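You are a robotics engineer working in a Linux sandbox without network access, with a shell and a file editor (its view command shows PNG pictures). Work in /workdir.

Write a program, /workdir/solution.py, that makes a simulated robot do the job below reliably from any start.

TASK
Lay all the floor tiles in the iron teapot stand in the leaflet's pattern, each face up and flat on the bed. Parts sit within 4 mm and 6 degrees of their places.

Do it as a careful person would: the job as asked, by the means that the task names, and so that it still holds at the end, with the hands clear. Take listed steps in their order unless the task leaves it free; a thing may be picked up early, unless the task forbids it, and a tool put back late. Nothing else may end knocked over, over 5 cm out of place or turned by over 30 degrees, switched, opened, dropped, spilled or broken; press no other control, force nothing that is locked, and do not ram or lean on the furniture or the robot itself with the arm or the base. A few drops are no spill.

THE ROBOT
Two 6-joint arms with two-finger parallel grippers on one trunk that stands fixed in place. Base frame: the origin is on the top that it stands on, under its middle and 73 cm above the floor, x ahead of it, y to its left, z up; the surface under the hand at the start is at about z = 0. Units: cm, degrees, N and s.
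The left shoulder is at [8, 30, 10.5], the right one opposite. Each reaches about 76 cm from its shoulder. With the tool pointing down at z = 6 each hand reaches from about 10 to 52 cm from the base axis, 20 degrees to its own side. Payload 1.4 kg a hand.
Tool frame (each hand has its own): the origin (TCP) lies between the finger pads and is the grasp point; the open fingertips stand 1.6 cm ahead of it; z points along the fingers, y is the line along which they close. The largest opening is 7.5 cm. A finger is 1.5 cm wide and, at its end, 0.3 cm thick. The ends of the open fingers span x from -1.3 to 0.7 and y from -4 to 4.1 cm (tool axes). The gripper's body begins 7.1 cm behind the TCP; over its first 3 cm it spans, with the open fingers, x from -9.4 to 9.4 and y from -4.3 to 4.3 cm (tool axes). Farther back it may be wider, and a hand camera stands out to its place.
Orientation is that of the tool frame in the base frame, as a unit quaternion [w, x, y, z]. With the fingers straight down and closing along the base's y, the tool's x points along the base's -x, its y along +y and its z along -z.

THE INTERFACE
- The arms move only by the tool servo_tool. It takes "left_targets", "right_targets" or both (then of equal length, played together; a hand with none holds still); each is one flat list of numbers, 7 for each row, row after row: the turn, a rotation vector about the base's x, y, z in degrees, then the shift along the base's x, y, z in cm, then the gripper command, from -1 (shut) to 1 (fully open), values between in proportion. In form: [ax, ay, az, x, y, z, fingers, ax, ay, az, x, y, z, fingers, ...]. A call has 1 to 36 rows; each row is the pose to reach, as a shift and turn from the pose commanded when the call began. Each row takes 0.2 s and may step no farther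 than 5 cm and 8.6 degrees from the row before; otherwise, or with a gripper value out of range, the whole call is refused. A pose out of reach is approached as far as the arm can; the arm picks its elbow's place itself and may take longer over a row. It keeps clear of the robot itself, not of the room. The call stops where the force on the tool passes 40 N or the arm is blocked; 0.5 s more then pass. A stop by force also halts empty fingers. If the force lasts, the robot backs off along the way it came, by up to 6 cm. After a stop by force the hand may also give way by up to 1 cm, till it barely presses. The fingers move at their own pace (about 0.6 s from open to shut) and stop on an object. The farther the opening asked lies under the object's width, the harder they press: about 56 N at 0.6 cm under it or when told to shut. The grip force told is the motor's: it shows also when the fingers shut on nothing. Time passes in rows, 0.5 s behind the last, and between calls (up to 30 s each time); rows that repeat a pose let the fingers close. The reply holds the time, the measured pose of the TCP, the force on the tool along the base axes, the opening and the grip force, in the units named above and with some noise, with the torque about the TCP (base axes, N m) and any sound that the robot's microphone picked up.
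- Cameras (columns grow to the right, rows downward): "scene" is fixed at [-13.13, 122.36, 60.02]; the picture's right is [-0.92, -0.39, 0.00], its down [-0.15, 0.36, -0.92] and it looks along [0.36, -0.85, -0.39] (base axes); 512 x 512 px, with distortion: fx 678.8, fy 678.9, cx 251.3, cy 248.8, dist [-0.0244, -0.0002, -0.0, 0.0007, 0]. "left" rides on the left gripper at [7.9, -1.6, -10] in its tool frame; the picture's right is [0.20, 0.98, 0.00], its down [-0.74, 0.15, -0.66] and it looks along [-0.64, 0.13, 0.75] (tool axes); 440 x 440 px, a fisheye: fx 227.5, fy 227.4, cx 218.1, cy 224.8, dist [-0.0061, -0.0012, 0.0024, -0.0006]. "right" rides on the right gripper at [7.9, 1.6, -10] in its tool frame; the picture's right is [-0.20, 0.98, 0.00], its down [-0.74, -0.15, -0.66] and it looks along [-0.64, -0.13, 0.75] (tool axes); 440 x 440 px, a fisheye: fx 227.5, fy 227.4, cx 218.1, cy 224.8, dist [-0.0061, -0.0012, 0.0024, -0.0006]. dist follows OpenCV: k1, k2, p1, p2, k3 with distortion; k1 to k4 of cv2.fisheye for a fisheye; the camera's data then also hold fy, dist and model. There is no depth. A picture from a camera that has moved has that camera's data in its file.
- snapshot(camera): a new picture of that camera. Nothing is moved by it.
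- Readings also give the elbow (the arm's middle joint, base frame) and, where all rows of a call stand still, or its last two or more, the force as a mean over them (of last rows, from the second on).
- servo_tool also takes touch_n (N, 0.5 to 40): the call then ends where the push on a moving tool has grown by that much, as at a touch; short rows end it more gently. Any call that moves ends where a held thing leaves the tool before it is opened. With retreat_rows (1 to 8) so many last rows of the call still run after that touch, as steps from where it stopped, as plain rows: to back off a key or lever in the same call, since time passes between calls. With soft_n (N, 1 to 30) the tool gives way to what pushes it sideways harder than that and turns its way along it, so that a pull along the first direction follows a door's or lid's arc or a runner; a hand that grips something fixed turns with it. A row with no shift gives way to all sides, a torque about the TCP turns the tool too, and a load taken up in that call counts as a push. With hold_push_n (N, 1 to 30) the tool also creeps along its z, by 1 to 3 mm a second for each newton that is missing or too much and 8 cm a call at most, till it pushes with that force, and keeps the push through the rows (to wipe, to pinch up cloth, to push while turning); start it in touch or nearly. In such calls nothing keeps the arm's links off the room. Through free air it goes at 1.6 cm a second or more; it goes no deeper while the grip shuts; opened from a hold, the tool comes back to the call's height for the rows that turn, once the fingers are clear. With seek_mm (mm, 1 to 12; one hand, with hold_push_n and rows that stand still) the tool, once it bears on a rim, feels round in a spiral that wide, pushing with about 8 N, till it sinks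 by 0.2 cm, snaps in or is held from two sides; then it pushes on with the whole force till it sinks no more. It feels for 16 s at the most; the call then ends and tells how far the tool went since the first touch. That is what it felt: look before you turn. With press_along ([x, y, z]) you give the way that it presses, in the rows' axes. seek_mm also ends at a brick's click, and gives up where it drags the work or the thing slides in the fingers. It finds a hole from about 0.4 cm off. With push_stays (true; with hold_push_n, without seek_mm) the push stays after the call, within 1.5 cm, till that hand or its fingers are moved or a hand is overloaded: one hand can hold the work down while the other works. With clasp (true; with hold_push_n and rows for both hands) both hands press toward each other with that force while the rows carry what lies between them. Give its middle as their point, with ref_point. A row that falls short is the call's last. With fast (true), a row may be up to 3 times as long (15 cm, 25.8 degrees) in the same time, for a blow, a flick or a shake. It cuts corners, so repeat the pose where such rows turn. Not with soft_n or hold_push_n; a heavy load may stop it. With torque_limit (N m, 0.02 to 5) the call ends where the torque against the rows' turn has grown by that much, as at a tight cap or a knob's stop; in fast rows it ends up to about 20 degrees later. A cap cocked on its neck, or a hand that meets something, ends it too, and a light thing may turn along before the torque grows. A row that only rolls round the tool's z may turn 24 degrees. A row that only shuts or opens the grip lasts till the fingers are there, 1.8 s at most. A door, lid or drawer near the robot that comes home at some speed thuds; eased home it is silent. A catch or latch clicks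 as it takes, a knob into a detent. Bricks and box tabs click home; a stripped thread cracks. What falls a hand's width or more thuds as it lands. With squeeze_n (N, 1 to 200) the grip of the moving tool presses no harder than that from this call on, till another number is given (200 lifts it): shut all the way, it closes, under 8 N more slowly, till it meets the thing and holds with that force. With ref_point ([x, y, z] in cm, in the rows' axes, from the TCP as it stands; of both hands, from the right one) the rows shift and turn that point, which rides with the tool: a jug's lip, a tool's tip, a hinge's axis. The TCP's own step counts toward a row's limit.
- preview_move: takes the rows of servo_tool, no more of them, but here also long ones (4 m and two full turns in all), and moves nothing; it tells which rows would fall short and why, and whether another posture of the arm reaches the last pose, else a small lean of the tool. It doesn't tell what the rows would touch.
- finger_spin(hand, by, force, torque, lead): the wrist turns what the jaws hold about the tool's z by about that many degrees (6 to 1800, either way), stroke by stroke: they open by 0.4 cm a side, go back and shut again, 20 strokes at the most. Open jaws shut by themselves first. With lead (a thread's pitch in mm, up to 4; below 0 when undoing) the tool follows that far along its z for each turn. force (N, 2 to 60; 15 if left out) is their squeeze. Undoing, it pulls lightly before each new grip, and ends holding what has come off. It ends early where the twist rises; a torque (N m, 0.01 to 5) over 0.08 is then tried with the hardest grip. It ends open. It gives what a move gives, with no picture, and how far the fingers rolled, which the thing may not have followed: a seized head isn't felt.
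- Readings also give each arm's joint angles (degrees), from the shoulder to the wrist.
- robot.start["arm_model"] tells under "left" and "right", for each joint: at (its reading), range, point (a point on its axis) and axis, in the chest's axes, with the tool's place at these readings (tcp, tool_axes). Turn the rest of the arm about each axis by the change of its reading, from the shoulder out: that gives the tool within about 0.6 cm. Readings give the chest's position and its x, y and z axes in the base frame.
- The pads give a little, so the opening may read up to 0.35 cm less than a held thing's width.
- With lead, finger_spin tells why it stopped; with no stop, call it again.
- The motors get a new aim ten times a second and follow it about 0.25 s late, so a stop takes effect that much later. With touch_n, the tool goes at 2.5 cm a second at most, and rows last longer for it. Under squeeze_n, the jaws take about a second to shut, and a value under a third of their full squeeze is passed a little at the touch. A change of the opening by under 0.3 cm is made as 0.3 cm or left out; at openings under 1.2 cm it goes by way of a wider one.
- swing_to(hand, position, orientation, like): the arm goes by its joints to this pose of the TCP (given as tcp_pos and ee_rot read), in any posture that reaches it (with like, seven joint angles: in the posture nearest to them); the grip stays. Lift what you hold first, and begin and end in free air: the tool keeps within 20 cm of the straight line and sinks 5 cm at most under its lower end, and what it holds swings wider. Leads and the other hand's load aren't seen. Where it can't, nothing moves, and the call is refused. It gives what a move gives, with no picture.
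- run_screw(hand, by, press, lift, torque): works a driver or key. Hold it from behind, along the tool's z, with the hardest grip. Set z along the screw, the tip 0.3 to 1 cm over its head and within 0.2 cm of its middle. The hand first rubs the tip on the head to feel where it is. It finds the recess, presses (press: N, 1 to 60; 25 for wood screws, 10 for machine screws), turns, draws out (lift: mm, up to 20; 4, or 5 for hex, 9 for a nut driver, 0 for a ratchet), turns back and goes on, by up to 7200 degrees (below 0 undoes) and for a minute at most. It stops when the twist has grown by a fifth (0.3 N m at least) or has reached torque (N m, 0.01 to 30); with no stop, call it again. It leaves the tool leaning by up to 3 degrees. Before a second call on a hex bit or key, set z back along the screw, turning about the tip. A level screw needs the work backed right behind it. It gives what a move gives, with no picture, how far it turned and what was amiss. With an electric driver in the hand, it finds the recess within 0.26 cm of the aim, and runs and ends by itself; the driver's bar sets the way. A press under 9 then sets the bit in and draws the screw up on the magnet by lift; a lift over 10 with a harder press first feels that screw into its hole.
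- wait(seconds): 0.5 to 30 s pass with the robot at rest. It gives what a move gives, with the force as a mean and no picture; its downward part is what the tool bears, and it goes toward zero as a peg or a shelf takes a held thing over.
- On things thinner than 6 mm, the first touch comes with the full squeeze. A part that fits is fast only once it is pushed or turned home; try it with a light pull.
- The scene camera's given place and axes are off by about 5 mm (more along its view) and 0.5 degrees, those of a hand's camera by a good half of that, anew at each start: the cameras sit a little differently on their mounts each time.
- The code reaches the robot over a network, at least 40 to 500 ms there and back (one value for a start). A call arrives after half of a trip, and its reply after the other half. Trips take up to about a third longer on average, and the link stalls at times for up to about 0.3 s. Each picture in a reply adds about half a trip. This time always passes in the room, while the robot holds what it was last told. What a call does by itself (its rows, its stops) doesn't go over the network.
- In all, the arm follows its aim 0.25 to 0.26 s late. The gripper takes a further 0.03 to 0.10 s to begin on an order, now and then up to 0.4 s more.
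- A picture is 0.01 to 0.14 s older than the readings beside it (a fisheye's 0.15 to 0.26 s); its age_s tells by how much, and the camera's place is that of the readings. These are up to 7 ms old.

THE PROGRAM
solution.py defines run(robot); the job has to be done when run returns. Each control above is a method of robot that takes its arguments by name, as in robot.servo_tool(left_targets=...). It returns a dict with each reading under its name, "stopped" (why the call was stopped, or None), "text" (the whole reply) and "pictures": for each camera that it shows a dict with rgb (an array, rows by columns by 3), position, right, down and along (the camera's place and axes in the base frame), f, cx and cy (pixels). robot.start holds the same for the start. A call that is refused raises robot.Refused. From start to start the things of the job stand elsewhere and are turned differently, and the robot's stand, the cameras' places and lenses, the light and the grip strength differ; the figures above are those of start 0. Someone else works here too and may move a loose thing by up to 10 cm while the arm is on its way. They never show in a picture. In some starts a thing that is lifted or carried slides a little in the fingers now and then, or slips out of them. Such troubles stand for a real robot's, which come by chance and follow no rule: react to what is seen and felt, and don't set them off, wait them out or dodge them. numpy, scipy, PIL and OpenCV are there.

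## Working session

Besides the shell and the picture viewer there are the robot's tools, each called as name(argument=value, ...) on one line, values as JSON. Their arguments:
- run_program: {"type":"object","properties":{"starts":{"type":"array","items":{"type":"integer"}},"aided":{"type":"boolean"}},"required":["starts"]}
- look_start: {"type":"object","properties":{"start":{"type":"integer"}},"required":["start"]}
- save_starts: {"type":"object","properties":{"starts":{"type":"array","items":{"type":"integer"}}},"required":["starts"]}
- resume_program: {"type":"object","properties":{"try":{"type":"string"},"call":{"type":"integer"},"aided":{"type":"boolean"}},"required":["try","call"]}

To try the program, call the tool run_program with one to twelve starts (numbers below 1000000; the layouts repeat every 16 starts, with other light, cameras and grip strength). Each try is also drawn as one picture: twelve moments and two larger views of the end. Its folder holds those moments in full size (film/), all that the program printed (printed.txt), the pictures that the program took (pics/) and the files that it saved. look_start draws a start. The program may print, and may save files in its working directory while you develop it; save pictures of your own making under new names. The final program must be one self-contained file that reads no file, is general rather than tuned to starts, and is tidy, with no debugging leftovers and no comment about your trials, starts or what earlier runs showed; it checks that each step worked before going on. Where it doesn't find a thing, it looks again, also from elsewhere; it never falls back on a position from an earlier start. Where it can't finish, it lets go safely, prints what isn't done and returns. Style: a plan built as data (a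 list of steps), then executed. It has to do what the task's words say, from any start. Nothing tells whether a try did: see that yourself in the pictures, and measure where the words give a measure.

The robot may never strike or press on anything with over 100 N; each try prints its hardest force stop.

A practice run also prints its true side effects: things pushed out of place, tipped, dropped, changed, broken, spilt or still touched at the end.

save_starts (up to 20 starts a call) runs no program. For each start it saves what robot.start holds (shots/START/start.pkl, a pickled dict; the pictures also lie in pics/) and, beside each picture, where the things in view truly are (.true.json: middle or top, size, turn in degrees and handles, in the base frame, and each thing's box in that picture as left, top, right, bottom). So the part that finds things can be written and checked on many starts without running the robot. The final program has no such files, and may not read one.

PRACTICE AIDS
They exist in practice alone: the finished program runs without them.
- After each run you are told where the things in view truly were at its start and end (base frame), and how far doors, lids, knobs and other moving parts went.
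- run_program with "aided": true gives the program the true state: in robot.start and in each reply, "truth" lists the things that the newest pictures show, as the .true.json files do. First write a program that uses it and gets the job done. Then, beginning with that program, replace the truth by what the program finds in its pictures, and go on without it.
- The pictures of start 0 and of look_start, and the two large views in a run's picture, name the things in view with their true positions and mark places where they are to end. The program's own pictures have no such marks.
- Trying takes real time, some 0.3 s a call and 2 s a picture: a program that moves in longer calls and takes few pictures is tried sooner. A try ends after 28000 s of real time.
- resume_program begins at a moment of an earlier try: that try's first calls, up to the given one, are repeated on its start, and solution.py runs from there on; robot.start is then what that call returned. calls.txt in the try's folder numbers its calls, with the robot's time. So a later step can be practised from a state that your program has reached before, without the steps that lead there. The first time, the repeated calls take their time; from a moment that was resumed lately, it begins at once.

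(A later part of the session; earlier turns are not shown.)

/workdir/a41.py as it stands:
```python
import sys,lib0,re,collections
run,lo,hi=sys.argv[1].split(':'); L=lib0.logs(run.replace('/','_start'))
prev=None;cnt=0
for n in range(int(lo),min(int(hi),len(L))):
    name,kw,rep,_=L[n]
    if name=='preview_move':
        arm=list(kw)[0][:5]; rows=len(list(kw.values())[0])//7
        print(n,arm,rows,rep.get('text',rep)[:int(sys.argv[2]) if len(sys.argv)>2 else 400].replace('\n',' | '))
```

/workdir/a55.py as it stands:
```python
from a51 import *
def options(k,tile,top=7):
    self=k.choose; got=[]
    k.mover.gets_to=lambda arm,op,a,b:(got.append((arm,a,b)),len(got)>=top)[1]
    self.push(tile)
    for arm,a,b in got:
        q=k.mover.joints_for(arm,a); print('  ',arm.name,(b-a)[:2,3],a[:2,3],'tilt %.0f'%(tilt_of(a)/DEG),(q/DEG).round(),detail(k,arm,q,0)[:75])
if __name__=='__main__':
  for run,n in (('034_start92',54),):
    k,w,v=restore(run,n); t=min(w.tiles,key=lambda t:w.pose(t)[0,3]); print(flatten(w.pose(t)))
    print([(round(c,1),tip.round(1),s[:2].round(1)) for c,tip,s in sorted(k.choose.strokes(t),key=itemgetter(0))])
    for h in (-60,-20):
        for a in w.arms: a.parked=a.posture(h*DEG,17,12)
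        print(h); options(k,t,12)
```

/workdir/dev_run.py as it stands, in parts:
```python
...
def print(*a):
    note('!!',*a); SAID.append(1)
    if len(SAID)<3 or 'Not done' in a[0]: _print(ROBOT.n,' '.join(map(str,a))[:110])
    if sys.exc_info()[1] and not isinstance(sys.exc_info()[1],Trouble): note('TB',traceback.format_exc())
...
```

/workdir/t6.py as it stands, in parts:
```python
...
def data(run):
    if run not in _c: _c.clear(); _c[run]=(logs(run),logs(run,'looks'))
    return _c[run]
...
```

View /workdir/runs/035_start12/pics/000_scene.png

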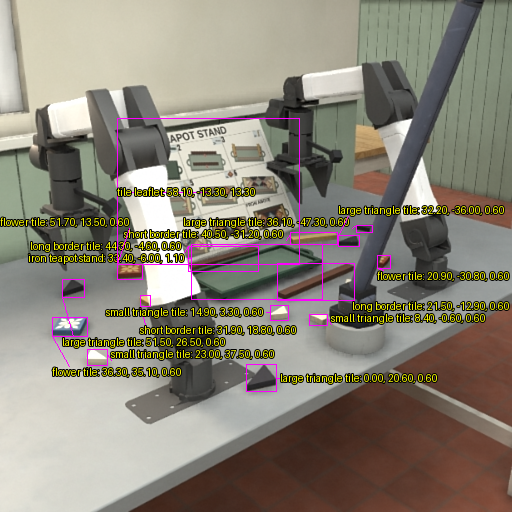

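```bash
cd /workdir && for r in 018_start60 020_start92 031_start140 033_start156 034_start156 034_start140 034_start60 034_start92; do echo == $r; grep -E "push|^ *[0-9]+ take large|confirm large|GONE|!!" runs/$r/trace.txt | awk '/\[ *-?[0-9]\.[0-9]* +(1[0-9]|2[0-9])\./ || /!!|GONE/' | cut -c1-150 | head -14; done; python3 a55.py
```

```text
== 018_start60
 132 !! lay the long border at (0, -4.7): a long border has slipped in the fingers
 138 !! lay the long border at (0, -4.7): Matrix is not positive definite
 142 !! lay the long border at (0, -4.7): Matrix is not positive definite
 146 !! lay the long border at (0, -4.7): Matrix is not positive definite
 150 !! lay the long border at (0, -4.7): Matrix is not positive definite
 154 !! lay the long border at (0, -4.7): Matrix is not positive definite
 158 !! lay the long border at (0, -4.7): Matrix is not positive definite
 162 !! lay the long border at (0, -4.7): Matrix is not positive definite
 166 !! lay the long border at (0, -4.7): Matrix is not positive definite
 170 !! lay the long border at (0, -4.7): Matrix is not positive definite
 170 !! Not done: lay the long border at (0, -4.7); lay the short border at (11.9, 0); lay the short border at (-11.9, 0); lay the small triangle at (
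 173 !! take the hands away: the right arm stopped: stopped in row 17 (right hand): the held thing left the tool; the commanded pose is now the measur
== 020_start92
 144 !! lay the long border at (0, -4.7): it doesn't go in
 857 push large triangle [  0.3   20.55 116.35] left tilt 20 [-2.5  0.   0. ]
 861 !! lay the large triangle at (-3.6, -1.82): the left arm has no free way
 869 push large triangle [  0.3   20.55 116.35] left tilt 35 [-0. -5.  0.]
 888 confirm large triangle [  0.32  16.53 116.35]
 892   confirm large triangle [  0.35  17.67 120.54]
 897 take large triangle [  0.35  17.67 120.54] right 0 35
 902 !! lay the large triangle at (-3.6, -1.82): the right hand can't come down to a large triangle
 918 push large triangle [  0.35  17.67 120.54] left tilt 35 [ 3.54 -3.54  0.  ]
 933 confirm large triangle [  3.22  14.8  120.51]
 937   confirm large triangle [ 3.42 15.3  94.46]
 940 push large triangle [ 3.42 15.3  94.46] right tilt 20 [ 3.54 -3.54  0.  ]
 956 confirm large triangle [ 6.2  12.5  94.36]
 962   confirm large triangle [ 6.61 12.81 98.48]
== 031_start140
 857 push large triangle [  0.3   20.6  116.24] left tilt 20 [-2.5  0.   0. ]
 861 !! lay the large triangle at (-3.6, -1.82): the left arm has no free way
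 873 push large triangle [  0.3   20.6  116.24] left tilt 35 [-0. -5.  0.]
 888 take large triangle [  0.28  18.62 118.82] right 0 35
 891 !! lay the large triangle at (-3.6, -1.82): the right arm has no free way
 899 push large triangle [  0.28  18.62 118.82] left tilt 20 [ 3.54 -3.54  0.  ]
 914 confirm large triangle [  3.12  15.88 118.65]
 918   confirm large triangle [  3.98  16.22 119.38]
 925 take large triangle [  3.98  16.22 119.38] right 0 25
 928 !! lay the large triangle at (-3.6, -1.82): the right arm has no free way
 940 take large triangle [  3.98  16.22 119.38] right 0 35
 943 !! lay the large triangle at (-3.6, -1.82): the right hand can't come down to a large triangle
 955 take large triangle [  3.98  16.22 119.39] right 0 43
== 033_start156
 258 !! lay the short border at (-11.9, 0): the right arm stopped: it fell short
 813 !! lay the large triangle at (3.6, -1.82): it doesn't go in
1017 push large triangle [  0.29  20.56 116.32] left tilt 20 [-2.5  0.   0. ]
1021 !! lay the large triangle at (-3.6, -1.82): the left arm has no free way
1157 push large triangle [  0.28  20.56 116.32] left tilt 35 [-0.  -2.5  0. ]
1171 confirm large triangle [  0.29  19.05 116.31]
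1175   confirm large triangle [  0.09  20.07 116.85]
1180 push large triangle [  0.09  20.07 116.85] right tilt 35 [ 1.91 -4.62  0.  ]
1198 confirm large triangle [  1.65  16.41 116.89]
1207   confirm large triangle [  1.71  17.69 106.2 ]
1211 push large triangle [  1.71  17.69 106.2 ] right tilt 20 [ 1.91 -4.62  0.  ]
1215 !! lay the large triangle at (-3.6, -1.82): the right arm has no free way
1339 push large triangle [  1.71  17.69 106.2 ] left tilt 0 [-1.77  1.77  0.  ]
1355 take large triangle [  1.36  17.72 101.95] left 180 -12
== 034_start156
  53 push large triangle [  0.27  20.49 116.39] left tilt 20 [-1.77  1.77  0.  ]
  71 confirm large triangle [ -0.78  21.56 116.36]
  80   confirm GONE
== 034_start140
  51 push large triangle [  0.29  20.56 116.07] left tilt 35 [-0. -5.  0.]
  56 !! near: the left hand can't come down to a large triangle
  85 push large triangle [  0.32  20.56 116.13] right tilt 20 [-1.77  1.77  0.  ]
 112 push large triangle [  0.06  20.98 120.34] left tilt 35 [ 1.91 -4.62  0.  ]
 125 confirm large triangle [  1.74  17.12 120.37]
 136   confirm GONE
 142 !! take the hands away: the left arm has no free way
 148 !! take the hands away: the left arm has no free way
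 154 !! take the hands away: the left arm has no free way
 154 !! Not done: take the hands away
== 034_start60
  53 push large triangle [  0.29  20.55 116.1 ] left tilt 35 [-0. -5.  0.]
  58 !! near: the left hand can't come down to a large triangle
  87 push large triangle [  0.31  20.52 116.17] right tilt 20 [-1.77  1.77  0.  ]
 112 push large triangle [  0.08  20.87 120.65] left tilt 35 [ 1.91 -4.62  0.  ]
 125 confirm large triangle [  1.71  17.13 120.58]
 133   confirm GONE
 139 !! take the hands away: the left arm has no free way
 145 !! take the hands away: the left arm has no free way
 151 !! take the hands away: the left arm has no free way
 151 !! Not done: take the hands away
== 034_start92
  51 push large triangle [  0.28  20.55 116.12] left tilt 35 [-0. -5.  0.]
  56 !! near: the left hand can't come down to a large triangle
  85 push large triangle [  0.31  20.54 116.17] right tilt 20 [-1.77  1.77  0.  ]
 110 push large triangle [ -0.17  21.13 116.87] left tilt 35 [ 1.91 -4.62  0.  ]
 123 confirm large triangle [  1.45  17.3  116.93]
 131   confirm GONE
 136 !! take the hands away: the left arm has no free way
 142 !! take the hands away: the left arm has no free way
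 145 !! take the hands away: the left arm stopped: stopped in row 3 (left hand): the force on the tool passed its limit at 52 N (the readings are from
 145 !! Not done: take the hands away
[ 0.28 20.55  2.03]
[(np.float64(30.1), array([ 0.8, 25.7]), array([-0., -5.])), (np.float64(30.9), array([ 1.6, 24.1]), array([-0., -5.])), (np.float64(30.9), array([-0. , 26.6]), array([-0., -5.])), (np.float64(32.8), array([ 1.9, 23.5]), array([-1. , -2.3])), (np.float64(33.3), array([ 2.4, 22.4]), array([-1.8, -1.8])), (np.float64(33.6), array([ 2.4, 22.5]), array([-1. , -2.3])), (np.float64(33.6), array([ 1.4, 24.4]), array([-1. , -2.3])), (np.float64(33.8), array([ 2.8, 21.6]), array([-2.3, -1. ])), (np.float64(34.1), array([ 2.8, 21.7]), array([-1.8, -1.8])), (np.float64(34.1), array([ 2.1, 23.2]), array([-1.8, -1.8])), (np.float64(34.6), array([ 3.2, 20.9]), array([-2.3, -1. ])), (np.float64(34.6), array([ 2.5, 22.4]), array([-2.3, -1. ])), (np.float64(35.4), array([ 0.8, 25.7]), array([-0. , -2.5])), (np.float64(36.2), array([ 1.6, 24.1]), array([-0. , -2.5])), (np.float64(36.2), array([-0. , 26.6]), array([-0. , -2.5])), (np.float64(37.3), array([ 3.2, 20.8]), array([-2.5,  0. ])), (np.float64(37.7), array([ 3.8, 19.5]), array([-2.3,  1. ])), (np.float64(38.0), array([ 5. , 16.6]), array([-1.8,  1.8])), (np.float64(38.1), array([ 3.6, 20. ]), array([-2.5,  0. ])), (np.float64(38.1), array([ 2.9, 21.6]), array([-2.5,  0. ])), (np.float64(38.5), array([ 4.4, 18.5]), array([-2.3,  1. ])), (np.float64(38.5), array([ 3.3, 20.6]), array([-2.3,  1. ])), (np.float64(38.8), array([ 3.3, 17.1]), array([-1.8,  1.8])), (np.float64(38.8), array([ 4.5, 18.3]), array([-1.8,  1.8]))]
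-60
   left [-0. -5.] [ 0.24 26.6 ] tilt 35 [154.  -2. 140.  73.  76. -68.]  trunk 0.5 tip-[ 6. 28.  1.] other 38.8 L6-[  4. -27.  24.] cam 3.4 wrist 0
   left [-0. -5.] [ 0.15 26.6 ] tilt 35 [143.  -2. 140.  72.  73. -63.]  trunk 0.5 tip-[ 6. 28.  1.] other 35.4 L1-[  2. -23.  35.] cam 1.9 wrist 0
   left [-0. -5.] [ 0.34 26.6 ] tilt 35 [147.  -2. 141.  73. 100.  66.]  trunk 0.7 tip-[ 6. 28.  1.] other 36.7 L1-[  2. -23.  35.] cam 6.2 wrist -
   left [-0. -5.] [ 1.12 25.7 ] tilt 35 [137.  -2. 141.  73. 100.  66.]  trunk 0.1 tip-[ 6. 23.  1.] other 33.3 L1-[  2. -23.  35.] cam 6.1 wrist -
   left [-0. -5.] [ 0.89 25.7 ] tilt 35 [133.  -2. 141.  72.  72. -63.]  trunk -0.0 tip-[ 6. 28.  1.] other 32.1 L1-[  2. -23.  35.] cam 1.8 wrist 
   left [-0. -5.] [ 0.99 25.7 ] tilt 35 [144.  -2. 141.  73.  76. -68.]  trunk 0.0 tip-[ 6. 28.  1.] other 35.6 L1-[  2. -23.  35.] cam 3.3 wrist -
   left [-0. -5.] [ 0.35 26.6 ] tilt 35 [158.  -3. 141.  72. 104.  61.]  trunk 0.5 tip-[ 6. 28.  1.] other 40.1 L1-[  2. -23.  35.] cam 4.8 wrist -
   left [-0. -5.] [ 1.15 25.7 ] tilt 35 [148.  -3. 141.  72. 104.  61.]  trunk -0.0 tip-[ 6. 28.  1.] other 37.0 L1-[  2. -23.  35.] cam 4.7 wrist 
   left [-1.77  1.77] [ 5.14 16.66] tilt 20 [ 81.  -3. 135.  68.  92.  72.]  trunk 1.3 tip-[ 6. 23.  1.] other 24.2 L2-[  4. -27.  24.] cam 11.0 wrist 
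   right [-1.77  1.77] [ 5.13 16.65] tilt 20 [ 96.  28.  95.  39.  90. -80.]  trunk 1.3 tip-[ 6. 23.  1.] other 2.9 L2-[ 4. 27. 24.] cam 27.3 wrist 22.6
   left [-1.77  1.77] [ 5.16 16.68] tilt 20 [ 88.  -2. 134.  67.  96.  61.]  trunk 1.1 tip-[ 6. 23.  1.] other 22.7 L2-[  4. -27.  24.] cam 9.0 wrist 2
   left [-1.77  1.77] [ 5.16 16.68] tilt 20 [113.  -7. 138.  68.  87. -85.]  trunk 0.3 L2-[-3.  0. 15.] other 26.4 L1-[  2. -23.  35.] cam 9.5 wrist 0.
-20
   left [-0. -5.] [ 0.24 26.6 ] tilt 35 [154.  -2. 140.  73.  76. -68.]  trunk 0.5 tip-[ 6. 28.  1.] other 40.0 L6-[  5. -30.  17.] cam 3.4 wrist 0
   left [-0. -5.] [ 0.15 26.6 ] tilt 35 [143.  -2. 140.  72.  73. -63.]  trunk 0.5 tip-[ 6. 28.  1.] other 38.4 L1-[ -0. -28.  31.] cam 1.9 wrist 0
   left [-0. -5.] [ 0.34 26.6 ] tilt 35 [147.  -2. 141.  73. 100.  66.]  trunk 0.7 tip-[ 6. 28.  1.] other 39.8 L1-[ -2. -27.  35.] cam 6.2 wrist -
   left [-0. -5.] [ 1.12 25.7 ] tilt 35 [137.  -2. 141.  73. 100.  66.]  trunk 0.1 tip-[ 6. 23.  1.] other 36.4 L1-[ -0. -28.  31.] cam 6.1 wrist -
   left [-0. -5.] [ 0.89 25.7 ] tilt 35 [133.  -2. 141.  72.  72. -63.]  trunk -0.0 tip-[ 6. 28.  1.] other 35.2 L1-[ -0. -28.  31.] cam 1.8 wrist 
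   right [-0.  -2.5] [-0.04 26.6 ] tilt 35 [100.  39.  83.  24.  91. -81.]  trunk 0.5 L1-[-7.  0. 27.] other 1.9 L2-[ 2. 29. 24.] cam 30.4 wrist 28.7 
   left [-0. -5.] [ 0.99 25.7 ] tilt 35 [144.  -2. 141.  73.  76. -68.]  trunk 0.0 tip-[ 6. 28.  1.] other 38.6 L1-[ -0. -28.  31.] cam 3.3 wrist -
   right [-0. -5.] [ 0.66 25.7 ] tilt 35 [ 96.  35.  90.  22.  78. -99.]  trunk -0.5 tip-[ 6. 23.  1.] other 0.9 L6-[ 8. 31. 10.] cam 33.9 wrist 26.
   left [-0. -5.] [ 0.35 26.6 ] tilt 35 [158.  -3. 141.  72. 104.  61.]  trunk 0.5 tip-[ 6. 28.  1.] other 43.5 L1-[ -2. -27.  35.] cam 4.8 wrist -
   left [-0. -5.] [ 1.15 25.7 ] tilt 35 [148.  -3. 141.  72. 104.  61.]  trunk -0.0 tip-[ 6. 28.  1.] other 40.1 L1-[ -2. -27.  35.] cam 4.7 wrist 
   left [-1.77  1.77] [ 5.14 16.66] tilt 20 [ 81.  -3. 135.  68.  92.  72.]  trunk 1.3 tip-[ 6. 23.  1.] other 25.8 L2-[  5. -30.  17.] cam 11.0 wrist 
   right [-1.77  1.77] [ 5.13 16.65] tilt 20 [ 96.  28.  95.  39.  90. -80.]  trunk 1.3 tip-[ 6. 23.  1.] other 4.5 L2-[ 2. 29. 24.] cam 27.3 wrist 22.6
```

```bash
cd /workdir && grep -n "FEET" src/*.py; cat ed.py; cat a51.py; cat t6.py
```

```text
src/20_things.py:107:FEET = [rectangle(10, 10), *(rectangle(7, 20) + [6, y] for y in (30, -30))]
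src/50_world.py:412:        return (any(outside(faces(foot), frame[:2, 3]) < 1.5 for foot in FEET)
src/70_choices.py:96:        others = [*FEET, *(world.outline(other) for other in world.things if thing not in (other, other.bearer))]
def sub(f,*pairs):
    import glob
    f=glob.glob(f'/workdir/src/{f}*')[0] if isinstance(f,int) else f; s=open(f).read()
    for a,b in zip(pairs[::2],pairs[1::2]):
        assert s.count(a)==1,(f,s.count(a),a[:80]); s=s.replace(a,b)
    open(f,'w').write(s)
def cut(f,a,b,new):
    "replace from a up to (not including) b"
    import glob
    f=glob.glob(f'/workdir/src/{f}*')[0] if isinstance(f,int) else f; s=open(f).read(); assert s.count(a)==1,(f,s.count(a),a); i=s.index(a); j=s.index(b,i+1) if b else len(s)
    open(f,'w').write(s[:i]+new+s[j:])
from t6 import *
def detail(k,arm,q,op):
    m,w=k.mover,k.world; o=m.other(arm)
    cuts=np.hstack([finger_cuts(op,sd) for sd in (1,-1)]); tips=apply(w.hand(arm,q),np.vstack([*cuts,*(cuts[1:]+cuts[:-1])/2])); own=m.balls(arm,q)
    names=sum([[f'L{i}']*len(chain(*e,r)) for i,(kk,*e,r) in enumerate(BALLS)],[])[4:]+['tip']*len(tips)
    B=np.vstack([own[4:]+[0,0,0,.7],np.c_[tips,0*tips[:,0]]]); out=''
    for nm,T in (('trunk',TRUNK),('other',m.balls(o,o.parked))):
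        D=norm(B[:,None,:3]-T[:,:3],axis=2)-T[:,3]-B[:,3:]; i,j=np.unravel_index(D.argmin(),D.shape); out+=f' {nm} {D.min():.1f} {names[i]}-{T[j,:3].round(0)}'
    sh,_,_,wr,h=arm.links(q)
    return out+f' cam {norm((inv(sh)@h@arm.mount)[:2,3])-7.3:.1f} wrist {apart(wr,shift(arm.base))+.4*max(h[2,3],6)-20.4:.1f} up {norm(tips[:,None]-own[:6,:3],axis=2).min()-6:.1f}'
if __name__=='__main__':
  for a in sys.argv[1:]:
    r,lo,hi=a.split(':'); run=r.replace('/','_start'); L,K=data(run); M=moves(run); k,w,v=restore(run,max(n for n in K if n<=int(lo)))
    for n in range(int(lo),int(hi)+1):
        if n in M:
            A,c,q,rep=M[n]; A=[x for x in w.arms if x.name==A.name][0]
            print(n,(c/DEG).round(0),((c-q)/DEG).round(1),w.hand(A,c)[:3,3],detail(k,A,c,0))
# restore world before look n
from t1 import *
import pickle
KINDS={k.name:k for k in (STAND,*TILES,*(o for t in TILES for o in list(t.overturned())[::-1]))}
_c={}
def data(run):
    if run not in _c: _c.clear(); _c[run]=(logs(run),logs(run,'looks'))
    return _c[run]
def restore(run,n):
    L,K=data(run); d=K[n]; k=Worker(Fake(L[0][2])); w=k.world
    w.state,w.spread,w.leaflet=d['state'].copy(),d['spread'].copy(),d['leaflet']
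    for a,s,l in zip(w.arms,d['arms'],d['last']): a.joints,a.aim,a.opening,a.grip=s; w.last_joints[a]=l
    w.things=[Thing(KINDS[t[0]],t[1],None,t[3],t[4],None,t[5]) for t in d['things']]
    A={a.name:a for a in w.arms}
    for t,s in zip(w.things,d['things']): t.bearer=A[s[2]] if s[2] in A else None if s[2] is None else w.things[s[2]]
    a=A[d['arm']]; v=View(a,w.lenses[a],L[n][2]['pictures'][a.name]['rgb']); k.choose.note_table(); w.counted=True
    return k,w,v
def moves(run):
    "per servo call: n, arm name, commanded joints, measured joints"
    L=data(run)[0]; r=Fake(L[0][2]); arms=[Arm(r,'left',1),Arm(r,'right',-1)]; out={}
    for n,(name,kw,rep,_) in enumerate(L):
        for a in arms:
            k=a.name+'_targets'
            if k in kw and name=='servo_tool' and 'stopped' in rep:
                row=np.array(kw[k][-7:]); t=a.aim@inv(TCP_TO_HAND); a.read(rep)
                a.aim=pose(turn(row[:3]*DEG)[:3,:3]@t[:3,:3],t[:3,3]+row[3:6])@TCP_TO_HAND
                out[n]=(a,a.commanded(),a.joints,rep)
                if rep['stopped'] or 'out of reach' in rep['text']: a.aim=a.hand(a.joints)
    return out
```

```bash
cd /workdir && cat src/50_world.py
```

```text
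# ------------------------------------------------------------------------------------ the world

def doubts(across, up, tilt, yaw):
    """Standard deviations of a pose, given in cm and degrees."""
    return np.array([across, across, up, tilt * DEG, tilt * DEG, yaw * DEG])


# An arm's errors: camera mount, base, and each joint's offset, sag, backlash and passing wobble.
WOBBLE = np.array([0.07, 0.06, 0.06, 0.1, 0.1, 0.15]) * DEG
ARM_USUAL = np.r_[np.zeros(18), 0, 0.4, 0.1, 1.0, 0.5, 0, 0.1, 0.05, 0.03, 0.06, 0.09, 0.19,
                  np.zeros(6)] * DEG
ARM_DOUBT = np.r_[doubts(0.35, 0.6, 0.4, 0.4), doubts(0.15, 0.4, 0.7, 0.1),
                  np.array([1, 1, 1.2, 2.5, 2.5, 4]) * DEG, np.full(6, 0.5 * DEG), np.full(6, 0.04 * DEG), WOBBLE]
MODEL_DOUBT = doubts(0.01, 0.02, 0.15, 0.05)
LYING, SET_DOWN, ASKEW = doubts(5.0, 0.005, 0.02, 40), doubts(0.15, 0.01, 0.05, 2), doubts(0.1, 0.1, 2, 1.5)
# How far a thing may have moved since it was last seen, and how much better it has to fit for that.
MOVES = [(0.0, 0.0), (0.15, 0.06), (0.4, 0.12), (0.9, 0.2)]
IN_FINGERS = np.array([1, 0.1, 1, 0.15, 0.4, 0.1])
CLOSE_UP = 28  # a picture from as near as this overrules what was known


@dataclass(eq=False)
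class Thing:
    """A tile or the stand. Its pose is kept relative to what bears it: table, stand or arm."""
    kind: Kind
    part: np.ndarray
    bearer: object = None
    anchor: np.ndarray = None
    trust: int = 0
    seen_in: View = None
    support: float = 0.0
    nearest: float = np.inf
    back: int = 0  # which way along its y the back of a tile on its edge faces
    failures: Counter = field(default_factory=Counter)  # of each grip and arm, where it lies now


class World:
    """What is known of the things and of the arms' errors, kept in one Kalman filter."""

    def __init__(self, robot, arms):
        self.robot, self.arms = robot, arms
        self.lenses = {arm: Lens(robot.start["pictures"][arm.name]) for arm in arms}
        self.parts = {arm: np.arange(36) + 36 * n for n, arm in enumerate(arms)}
        self.last_joints = {arm: arm.joints for arm in arms}
        self.start_afresh()

    def start_afresh(self):
        self.state, self.spread = np.tile(ARM_USUAL, 2), np.diag(np.tile(ARM_DOUBT, 2) ** 2)
        self.things, self.leaflet, self.belief, self.counted = [], None, 1.0, False
        self.lost_at = {}  # where a tile of each missing kind was last known to be

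    @property
    def stand(self):
        stands = [thing for thing in self.things if thing.kind is STAND]
        return max(stands, key=lambda thing: thing.trust, default=None)

    @property
    def tiles(self):
        return [thing for thing in self.things if thing.kind is not STAND]

    @property
    def laid(self):
        return [tile for tile in self.tiles if isinstance(tile.bearer, Thing)]

    @property
    def fallen(self):
        """The loose tiles that don't lie face up on the table, the highest first."""
        tiles = sorted(self.loose(), key=lambda tile: -self.pose(tile)[2, 3])
        return [tile for tile in tiles
                if tile.kind not in TILES or not tile.kind.lies_flat(self.pose(tile), 0)]

    def held(self, arm):
        return next((tile for tile in self.tiles if tile.bearer is arm), None)

    def loose(self, kind=None):
        return [tile for tile in self.tiles
                if not tile.bearer and tile.trust > 1 and kind in (None, tile.kind)]

    def missing(self):
        return NEEDED - Counter(tile.kind.proper for tile in self.tiles if tile.trust > 1)

    def is_doubtful(self, tile):
        surplus = sum(other.kind is tile.kind for other in self.tiles) > NEEDED[tile.kind]
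        return tile in self.things and (tile.trust < 3 or (surplus and not tile.bearer))

    def goal(self, tile, place):
        """The pose of a tile at a place in the stand."""
        return tile.kind.turned_like(self.pose(self.stand) @ place, self.pose(tile))

    def tile_in(self, slot):
        return next((tile for tile in self.laid if tile.kind is slot.kind
                     and apart(self.pose(tile), self.goal(tile, slot.pose)) < 1.8), None)

    def lies_right(self, slot, distance, degrees):
        tile = self.tile_in(slot)
        return tile and is_near(self.pose(tile), self.goal(tile, slot.pose), distance, degrees)

    def hand(self, arm, q=None, drive=0.0, change=0.0):
        """The true pose of a hand: as it stands, or at the joint angles q."""
        if q is None:
            q, drive = arm.joints, arm.drive()
        _, base, offset, sag, backlash, wobble = (self.state + change)[self.parts[arm]].reshape(6, 6)
        true = q + offset + sag * loads(q) - backlash * drive + wobble
        return shift(arm.base) @ twist(base) @ shift(-arm.base) @ arm.hand(true)

    def mount(self, arm, change=0.0):
        return arm.mount @ twist((self.state + change)[self.parts[arm][:6]])

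    def camera(self, view, change=0.0):
        return self.hand(view.arm, view.joints, view.drive, change) @ self.mount(view.arm, change)

    def pose(self, thing, change=0.0):
        local = thing.anchor @ twist((self.state + change)[thing.part])
        if isinstance(thing.bearer, Arm):
            return self.hand(thing.bearer, change=change) @ local
        return self.pose(thing.bearer, change) @ local if thing.bearer else local

    def put(self, thing, frame, doubt, bearer=None):
        """Starts afresh with a thing's pose."""
        self.state[thing.part] = self.spread[thing.part] = self.spread[:, thing.part] = 0
        thing.bearer, thing.anchor = bearer, np.eye(4)
        thing.anchor = inv(self.pose(thing)) @ frame
        self.loosen(thing, doubt)

    def unlay(self, tile):
        """Counts a tile in the stand as loose again."""
        self.put(tile, self.pose(tile), SET_DOWN)

    def loosen(self, thing, doubt):
        self.spread[thing.part, thing.part] += doubt ** 2

    def stir(self):
        """Allows for the stand and the laid tiles having been touched."""
        self.loosen(self.stand, doubts(0.02, 0, 0, 0.07))
        for tile in self.laid:
            self.loosen(tile, doubts(0.06, 0, 0, 3 / tile.kind.radius))

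    def forget(self, thing):
        self.things = [other for other in self.things if other is not thing]
        if self.counted and thing.kind.proper in self.missing():
            self.lost_at.setdefault(thing.kind.proper, np.r_[self.pose(thing)[:2, 3], THICK])

    def new_thing(self, kind):
        taken = {thing.part[0] for thing in self.things}
        first = next(n for n in range(72, len(self.state) + 6, 6) if n not in taken)
        if first == len(self.state):
            self.state, self.spread = np.pad(self.state, (0, 6)), np.pad(self.spread, (0, 6))
        return Thing(kind, first + np.arange(6))

    def rates(self, predict, parts, frame):
        """How a predicted pose, seen from the frame, changes with the filter's numbers."""
        index, rates = np.unique(np.concatenate(parts)), np.zeros((6, len(self.state)))

        def moved(part):
            return untwist(inv(frame) @ predict(np.bincount(index, part, len(self.state))))
        rates[:, index] = slope(moved, len(index))
        return rates

    def spread_of(self, rates):
        return rates @ self.spread @ rates.T + np.diag(MODEL_DOUBT ** 2)

    def weigh(self, seen, predicted, spread):
        """The step that a sighting asks for and the certainty that it adds; None if it can't be."""
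        miss = untwist(inv(seen.pose) @ predicted)
        curvature, pull = self.belief * seen.curvature, self.belief * seen.pull
        gain = inv(np.eye(6) + curvature @ spread)
        step = gain @ (pull - curvature @ miss)
        left = miss + spread @ step
        surprise = step @ spread @ step + left @ curvature @ left - 2 * pull @ left
        return (step, gain @ curvature) if surprise < 30 else None

    def update(self, rates, step, certainty):
        reach = self.spread @ rates.T
        self.state += reach @ step
        self.spread -= reach @ certainty @ reach.T
        self.spread = (self.spread + self.spread.T) / 2

    def blockers(self, view, thing, place=None):
        """The solids that may hide part of a thing, posed before the camera."""
        found, place = [], self.pose(thing) if place is None else place
        for other in self.things:
            frame = self.pose(other)
            if other is not thing and (other.bearer is view.arm or apart(frame, place)
                                       < thing.kind.radius + other.kind.radius + 4):
                solids = RIM_SOLIDS if other.kind is STAND else [other.kind.solid]
                margin = 0.2 if other.bearer is view.arm else -0.02
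                found += [(inv(view.camera) @ frame, solid, margin) for solid in solids]
        return found

    def sight(self, view, thing, start=None):
        """Tries to make out a thing in a picture, where it is thought to be or at start."""
        def predict(change):
            return inv(self.camera(view, change)) @ self.pose(thing, change)
        kind, blockers, predicted = thing.kind, self.blockers(view, thing), predict(0.0)
        parts = [self.parts[view.arm], thing.part, getattr(thing.bearer, "part", thing.part)]
        rates = self.rates(predict, parts, predicted if start is None else start)
        spread, distance, found = self.spread_of(rates), norm(predicted[:3, 3]), []
        if start is not None:
            guess = view.narrowed(kind.edges, start, spread + np.diag(LYING ** 2))
            guess, moves = guess + np.diag(doubts(0.04 * kind.outline.max(), 0, 0, 2) ** 2), MOVES[:1]
        elif thing.bearer or view.doubt(kind.edges, predicted, spread) < max(5, 150 / distance):
            guess, moves = spread, MOVES if self.counted and distance < CLOSE_UP else MOVES[:1]
            if kind is STAND and self.laid:  # the tiles' edges could be taken for the rim's
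                moves = moves[:1]
        else:
            return False
        play = IN_FINGERS if thing.bearer is view.arm else doubts(1, 0, 0, 45 / kind.radius)
        for move, handicap in moves:
            more = rates[:, thing.part] * (move * play) ** 2 @ rates[:, thing.part].T
            seen = view.fit(kind.edges, predicted if start is None else start, guess + more, blockers,
                            kind.inset, faintest=1 if thing.bearer or kind is STAND else 4)
            lesson = seen and self.weigh(seen, predicted, spread + more)
            if lesson:
                found.append((seen.support - handicap, move, seen, lesson))
                if seen.support > 0.9:
                    break
        if not found:
            return False
        _, move, seen, lesson = max(found, key=itemgetter(0))
        if move:
            needed = 0.85
        elif start is not None:
            needed = 0.72 if thing.trust else 0.8
        else:
            needed = self.support_needed(view, thing, seen)
        if seen.support < needed or not self.looks_like(view, thing, seen, blockers):
            return False
        self.loosen(thing, move * play)
        self.update(rates, *lesson)
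        thing.seen_in, thing.trust, view.camera = view, thing.trust + 1, self.camera(view)
        thing.support, thing.nearest = seen.support, min(thing.nearest, distance)
        return True

    def support_needed(self, view, thing, seen):
        """The share of a thing's edges that has to show where they were expected."""
        if thing.kind is STAND or thing in self.laid + self.fallen:
            return min(0.6 + 0.04 * seen.doubt, 0.72)
        in_shade = apart(self.mount(view.arm) @ seen.pose, np.eye(4)) < 1.5 and view.opening < 5.3
        return 0.45 if thing.bearer else 0.56 + 0.02 * thing.kind.radius if in_shade else 0.85

    def looks_like(self, view, thing, seen, blockers):
        """Whether what lies within the fitted edges has the thing's colour."""
        kind, top = thing.kind, apply(seen.pose, thing.kind.top)
        pixels = view.lens.project(top[view.shows(top, blockers)])
        ends = apply(seen.pose, np.array([-X, X]) * (kind.outline.max() - 0.3) + THICK * Z)
        pale = view.shows(ends, blockers) & (sample(view.tone, view.lens.project(ends))[:, 1] < 0.1)
        if not pixels.size or (kind in BORDERS and isinstance(thing.bearer, Thing) and pale.any()):
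            return False
        unclear = norm(seen.pose[:3, 3]) < 17 or np.median(sample(view.rgb, pixels).max(1)) > 248
        if kind is STAND or (thing.trust and unclear):  # in the hand's shade, or overexposed
            return True
        tone = sample(view.tone, pixels).mean(0)
        misses = {other: norm((tone - other.tone) * [1, 1.3, 3]) for other in (kind, STAND, *TILES)}
        if not thing.trust:
            right = view.coloured(kind) if self.counted else np.uint8(view.colours == kind.colour)
            if sample(right, pixels).mean() < 0.65:
                return False
        return misses[kind] < min(misses.values()) + 0.12

    def picture(self, arm):
        return View(arm, self.lenses[arm], self.robot.snapshot(camera=arm.name)["pictures"][arm.name]["rgb"])

    def look(self, arm):
        view = self.picture(arm)
        self.study(view)
        return view

    def learn(self, views):
        """Learns the arms' errors and the things' places from the first pictures."""
        self.start_afresh()
        for view in views[1::3]:
            self.find_fingers(view)
        self.belief = 0.05
        for arm in self.arms:
            self.calibrate([view for view in views if view.arm is arm])
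        for view in views:
            self.study(view)
        if not self.stand:
            raise Trouble("the stand isn't to be seen")
        self.find_leaflet(views)
        self.belief, self.things = 1.0, [self.stand]
        for view in views:
            self.study(view)

    def calibrate(self, views):
        """Studies an arm's pictures in several orders, as a false find at the outset misleads."""
        before, outcomes = (self.state, self.spread), []
        for first in (2, 3, 5, 9):
            self.state, self.spread, self.things = *map(np.copy, before), []
            for view in views[first:] + views[:first] + views[first:first + 1]:
                self.study(view)
            sightings = sum(thing.trust for thing in self.things if thing.trust > 2)
            outcomes.append((sightings, self.state, self.spread))
        _, self.state, self.spread = max(outcomes, key=itemgetter(0))
        self.things = []

    def study(self, view):
        """Updates the known things from a picture, adds new ones and forgets those that are gone."""
        arm, wobble = view.arm, self.parts[view.arm][-6:]
        kept = 0.9 * np.exp(-norm(view.joints - self.last_joints[arm]) / (25 * DEG))
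        self.last_joints[arm] = view.joints
        self.state[wobble] *= kept
        self.spread[wobble] *= kept
        self.spread[:, wobble] *= kept
        self.spread[wobble, wobble] += (1 - kept ** 2) * WOBBLE ** 2
        view.place(self.camera(view), self.mount(arm), self.leaflet)
        for thing in sorted(self.things, key=lambda thing: (
                thing.bearer is not arm, thing.kind is not STAND, apart(self.pose(thing), view.camera))):
            if self.top_colours(view, thing).size > 0.15 * len(thing.kind.top):
                self.sight(view, thing)
        self.discover(view)
        for thing in self.things:
            if thing.seen_in is not view and not thing.bearer:
                colours, whole = self.top_colours(view, thing), len(thing.kind.top)
                if thing.kind is not STAND and (colours == TABLE).sum() > 0.7 * whole:
                    close = apart(self.pose(thing), view.camera) < CLOSE_UP
                    thing.trust = 0 if close else thing.trust - 1
                thing.trust -= thing.trust < 3 and len(colours) == whole
                if thing.trust <= 0:
                    self.forget(thing)

    def top_colours(self, view, thing):
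        """The colours that a picture shows where a thing's top should be in sight."""
        top = apply(inv(view.camera) @ self.pose(thing), thing.kind.top)
        shown = view.shows(top)
        if shown.any():
            shown = view.shows(top, self.blockers(view, thing) if thing.kind is not STAND else ())
        return sample(view.colours, view.lens.project(top))[shown]

    def shows_tile(self, view, tile):
        """Whether a picture shows a tile's edges, or at least its colour, where it is thought to lie."""
        colours = self.top_colours(view, tile)
        if tile.kind not in TILES:
            return tile in self.things
        return tile.seen_in is view or (colours == tile.kind.colour).sum() > 0.95 * max(colours.size, 20)

    def unexplained(self, view, tiles):
        """The part of a picture that shows none of these tiles."""
        rest = view.clear.copy()
        for tile, z in product(tiles, np.linspace(-THICK, 0, 4)):
            border = view.pixels(apply(self.pose(tile), tile.kind.border + z * Z))
            cv2.fillPoly(rest, [np.rint(border).astype(np.int32)], 0)
        return cv2.erode(rest, np.ones((3, 3)))

    def discover(self, view):
        """Looks for a thing on the table in each patch of colour that no known thing explains."""
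        for kind in (STAND, *TILES):
            if not self.wants(view, kind):
                continue
            rest = self.unexplained(view, [tile for tile in self.tiles
                                           if tile.seen_in is view or tile.bearer is view.arm])
            for patch in view.patches(kind, rest, 0.1 if kind is STAND else 0.35):
                fringe = ndimage.maximum_filter(patch, 13) & ~patch & (view.clear > 0)
                if (view.colours[fringe] == TABLE).sum() > 0.2 * fringe.sum():
                    others = (view.colours != TABLE) * 1.3 - 1 if kind is STAND else -1
                    self.adopt(view, kind, view.match(kind, np.where(patch, 1, others) * rest))

    def shows_stand(self, view):
        return self.stand and (self.stand.seen_in is view or sum(tile.seen_in is view for tile in self.laid) > 1)

    def wants(self, view, kind):
        """Whether a thing of this kind may be somewhere in a picture where none is known."""
        if kind is STAND:
            return not self.shows_stand(view)
        return not self.counted or kind in self.missing() or any(
            tile.kind is kind and not tile.bearer and tile.seen_in is not view
            and apart(self.pose(tile), view.camera) < 1.5 * CLOSE_UP
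            and self.top_colours(view, tile).size for tile in self.tiles)

    def adopt(self, view, kind, frame):
        """Takes a find for a known thing that lies near it, or else for a new one."""
        start = inv(view.camera) @ frame
        rings = apply(start, np.array([kind.ring, kind.ring + kind.height * Z]))
        around = sample(view.colours, view.lens.project(rings))[:, view.shows(rings[0])]
        bare = (around == TABLE).any(0)
        if (bare.sum() < max(0.35 * len(kind.ring), 0.55 * len(bare))
                or self.on_handle(frame) or self.off_limits(frame, view)):
            return
        for thing in sorted(self.things, key=lambda thing: apart(self.pose(thing), frame)):
            if thing.kind is kind and thing.seen_in is not view and apart(self.pose(thing), frame) < 6:
                if self.sight(view, thing, inv(view.camera) @ kind.turned_like(frame, self.pose(thing))):
                    return
        rivals = [other for other in self.things if not other.bearer
                  and gap(self.outline(other), placed(kind.outline, frame)) < -0.6]
        if any(other.seen_in is view or norm(start[:3, 3]) > max(other.nearest, CLOSE_UP)
               or (other.kind is STAND and other.trust > 2) for other in rivals if kind is not STAND):
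            return
        if any(other.seen_in is view and other.kind is STAND for other in rivals):
            return
        thing = self.new_thing(kind)
        known = next((other for other in rivals if other.kind is kind), None)
        self.put(thing, kind.turned_like(frame, self.pose(known)) if known else frame, LYING)
        before, self.things = self.things, [other for other in self.things if other not in rivals]
        if not self.sight(view, thing, inv(view.camera) @ self.pose(thing)):
            self.things = before
        elif known:  # it has been moved, along with what it bears
            known.part, known.anchor, known.seen_in = thing.part, thing.anchor, view
            known.nearest = thing.nearest
            self.things.append(known)
        else:
            self.things.append(thing)

    def on_handle(self, frame):
        if not self.stand or self.stand.trust < 2:
            return False
        point = (inv(self.pose(self.stand)) @ frame)[:2, 3]
        return abs(point[0]) > 12 and outside(faces(HANDLES), point) < 0

    def off_limits(self, frame, view):
        """Whether what shows at a place is one of the robot's feet or the leaflet."""
        return (any(outside(faces(foot), frame[:2, 3]) < 1.5 for foot in FEET)
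                or self.behind_leaflet(frame[:3, 3] + THICK * Z, view.camera))

    def behind_leaflet(self, point, camera):
        return self.leaflet is not None and hides(faces(apply(self.leaflet, LEAFLET)),
                                                  camera[:3, 3], point[None], 1.5)[0]

    def find_leaflet(self, views):
        """Finds the leaflet, behind the stand, by its white paper and its nine pictures."""
        spots = np.array(list(product(np.arange(-23, 24, 2.0), np.arange(-0.09, 0.88, 0.06))))
        paper = ((abs(spots[:, 0]) < 21) & (spots[:, 1] > 0)
                 & (abs(spots[:, None] - LEAFLET_PICTURES) > [5.5, 0.085]).any(2).all(1))
        points = np.c_[spots[:, 0], 15.3 * spots[:, 1], 26.5 * spots[:, 1], np.ones(len(spots))]
        best = self.pose(self.stand)
        best = best @ level(0, 0, np.pi * (best[:2, 1] @ best[:2, 3] < 0)) @ shift(22 * Y)
        for view in views:
            view.camera = self.camera(view)
        views = sorted(views, key=lambda view: -view.shows(points @ (inv(view.camera) @ best)[:3].T).sum())
        for steps in np.array([[2.4, 2.2, 6 * DEG], [0.3, 0.4, 1 * DEG]]):
            frames = np.array([best @ level(*steps * n)
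                               for n in product(range(-9, 10), range(-6, 7), range(-5, 6))])
            cloud, scores = points @ frames[:, :3].transpose(0, 2, 1), 0
            for view in views[:5]:
                white = blur(view.clear * (2.0 * (view.colours == LIGHT) - 1), steps[0] + 1)
                scores += sample(white, view.pixels(cloud)) @ (paper - paper.mean()) / len(paper)
            best = frames[scores.argmax()]
        self.leaflet = best if scores.max() > 0.2 else None

    def outline(self, thing):
        return placed(thing.kind.outline, self.pose(thing))

    def find_fingers(self, view):
        """Learns where the camera sits on the hand from the outline of the open fingers."""
        view.clear = view.lens.clear
        predicted = inv(self.mount(view.arm))
        rates = self.rates(lambda change: inv(self.mount(view.arm, change)),
                           [self.parts[view.arm][:6]], predicted)
        seen = view.fit(FINGER_EDGES, predicted, self.spread_of(rates))
        lesson = seen and seen.support > 0.7 and self.weigh(seen, predicted, self.spread_of(rates))
        if lesson:
            self.update(rates, *lesson)
```

```bash
cd /workdir && cat ov.py a31.py; python3 - <<'E'
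from t6 import *
for r in ('034_start140','034_start156','034_start60','034_start92'):
    print(r,[n for n in data(r)[1] if n>50])
E
```

```text
# overlay of estimates after studying given looks: ov.py RUN:n1,n2
from t6 import *
ims=[]
for a in sys.argv[1:]:
    r,ns=a.split(':'); run=r.replace('/','_start')
    for n in map(int,ns.split(',')):
        k,w,v=restore(run,n); w.study(v); im=cv2.resize(np.uint8(255*(v.rgb/255)**.8),None,fx=1.25,fy=1.25,interpolation=cv2.INTER_CUBIC)
        for t in w.things:
            for p in v.pixels(apply(w.pose(t),t.kind.border))[::2]:
                if 0<p[0]<440 and 0<p[1]<440: cv2.circle(im,tuple(np.rint((p+.5)*1.25-.5).astype(int)),0,(0,0,255) if t.seen_in is v else (255,0,0),-1)
        cv2.putText(im,f'{r[4:]}:{n}',(2,12),0,.4,(255,0,0)); ims.append(im[:420])
sheet(ims,'v/a.png',3,1)
import sys,lib0,numpy as np,cv2
run,ns=sys.argv[1].split(':'); L=lib0.logs(run)
x0,y0,x1,y1=map(int,sys.argv[2].split(',')) if len(sys.argv)>2 else (0,0,440,440)
ims=[]
for n in map(int,ns.split(',')):
    p=list(L[n][2]['pictures'].values())[0]; im=np.ascontiguousarray(p['rgb'][y0:y1,x0:x1]).copy()
    cv2.putText(im,str(n),(2,12),0,.4,(255,0,0),1); ims.append(im)
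lib0.sheet(ims,'v/a.png',int(sys.argv[4]) if len(sys.argv)>4 else 4,float(sys.argv[3]) if len(sys.argv)>3 else 1)
034_start140 [54, 64, 91, 104, 115, 125]
034_start156 [56, 71, 77, 80]
034_start60 [56, 66, 93, 105, 115, 125]
034_start92 [54, 64, 91, 103, 113, 123]
```

```bash
cd /workdir && python3 ov.py 034/156:56,71,77,80 034/140:115,125; python3 a41.py 034/140:126:136 200
```

```text
126 left_ 19 left hand would fall short: row 3, 4, 5, 6, 7, 8, 9, 10, 11, 12, 13, 14, 15, 16, 17, 18, 19 (row 3: the arm would meet the robot's body; short by 0.6 cm and 6.0 degrees; another posture of the arm rea
127 left_ 24 left hand would fall short: row 2, 3, 4, 5, 6, 7, 8, 9, 10, 11, 12, 13, 14, 15, 16, 17, 18, 19, 20, 21, 22, 23, 24 (row 2: the arm would meet the robot's body; short by 0.6 cm and 3.0 degrees; another
128 left_ 24 left hand would fall short: row 2, 3, 4, 5, 6, 7, 8, 9, 10, 11, 12, 13, 14, 15, 16, 17, 18, 19, 20, 21, 22, 23, 24 (row 2: the arm would meet the robot's body; short by 0.9 cm and 4.0 degrees; another
131 left_ 22 left hand would fall short: row 2, 3, 4, 5, 6, 7, 8, 9, 10, 11, 12, 13, 14, 15, 16, 17, 18, 19, 20, 21, 22 (row 2: the arm would meet the robot's body; short by 2.4 cm and 12.0 degrees; no clear postu
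132 left_ 24 left hand would fall short: row 2, 3, 4, 5, 6, 7, 8, 9, 10, 11, 12, 13, 14, 15, 16, 17, 18, 19, 20, 21, 22, 23, 24 (row 2: the arm would meet the robot's body; short by 2.3 cm and 10.0 degrees; no cle
134 left_ 3 every row is in reach
```

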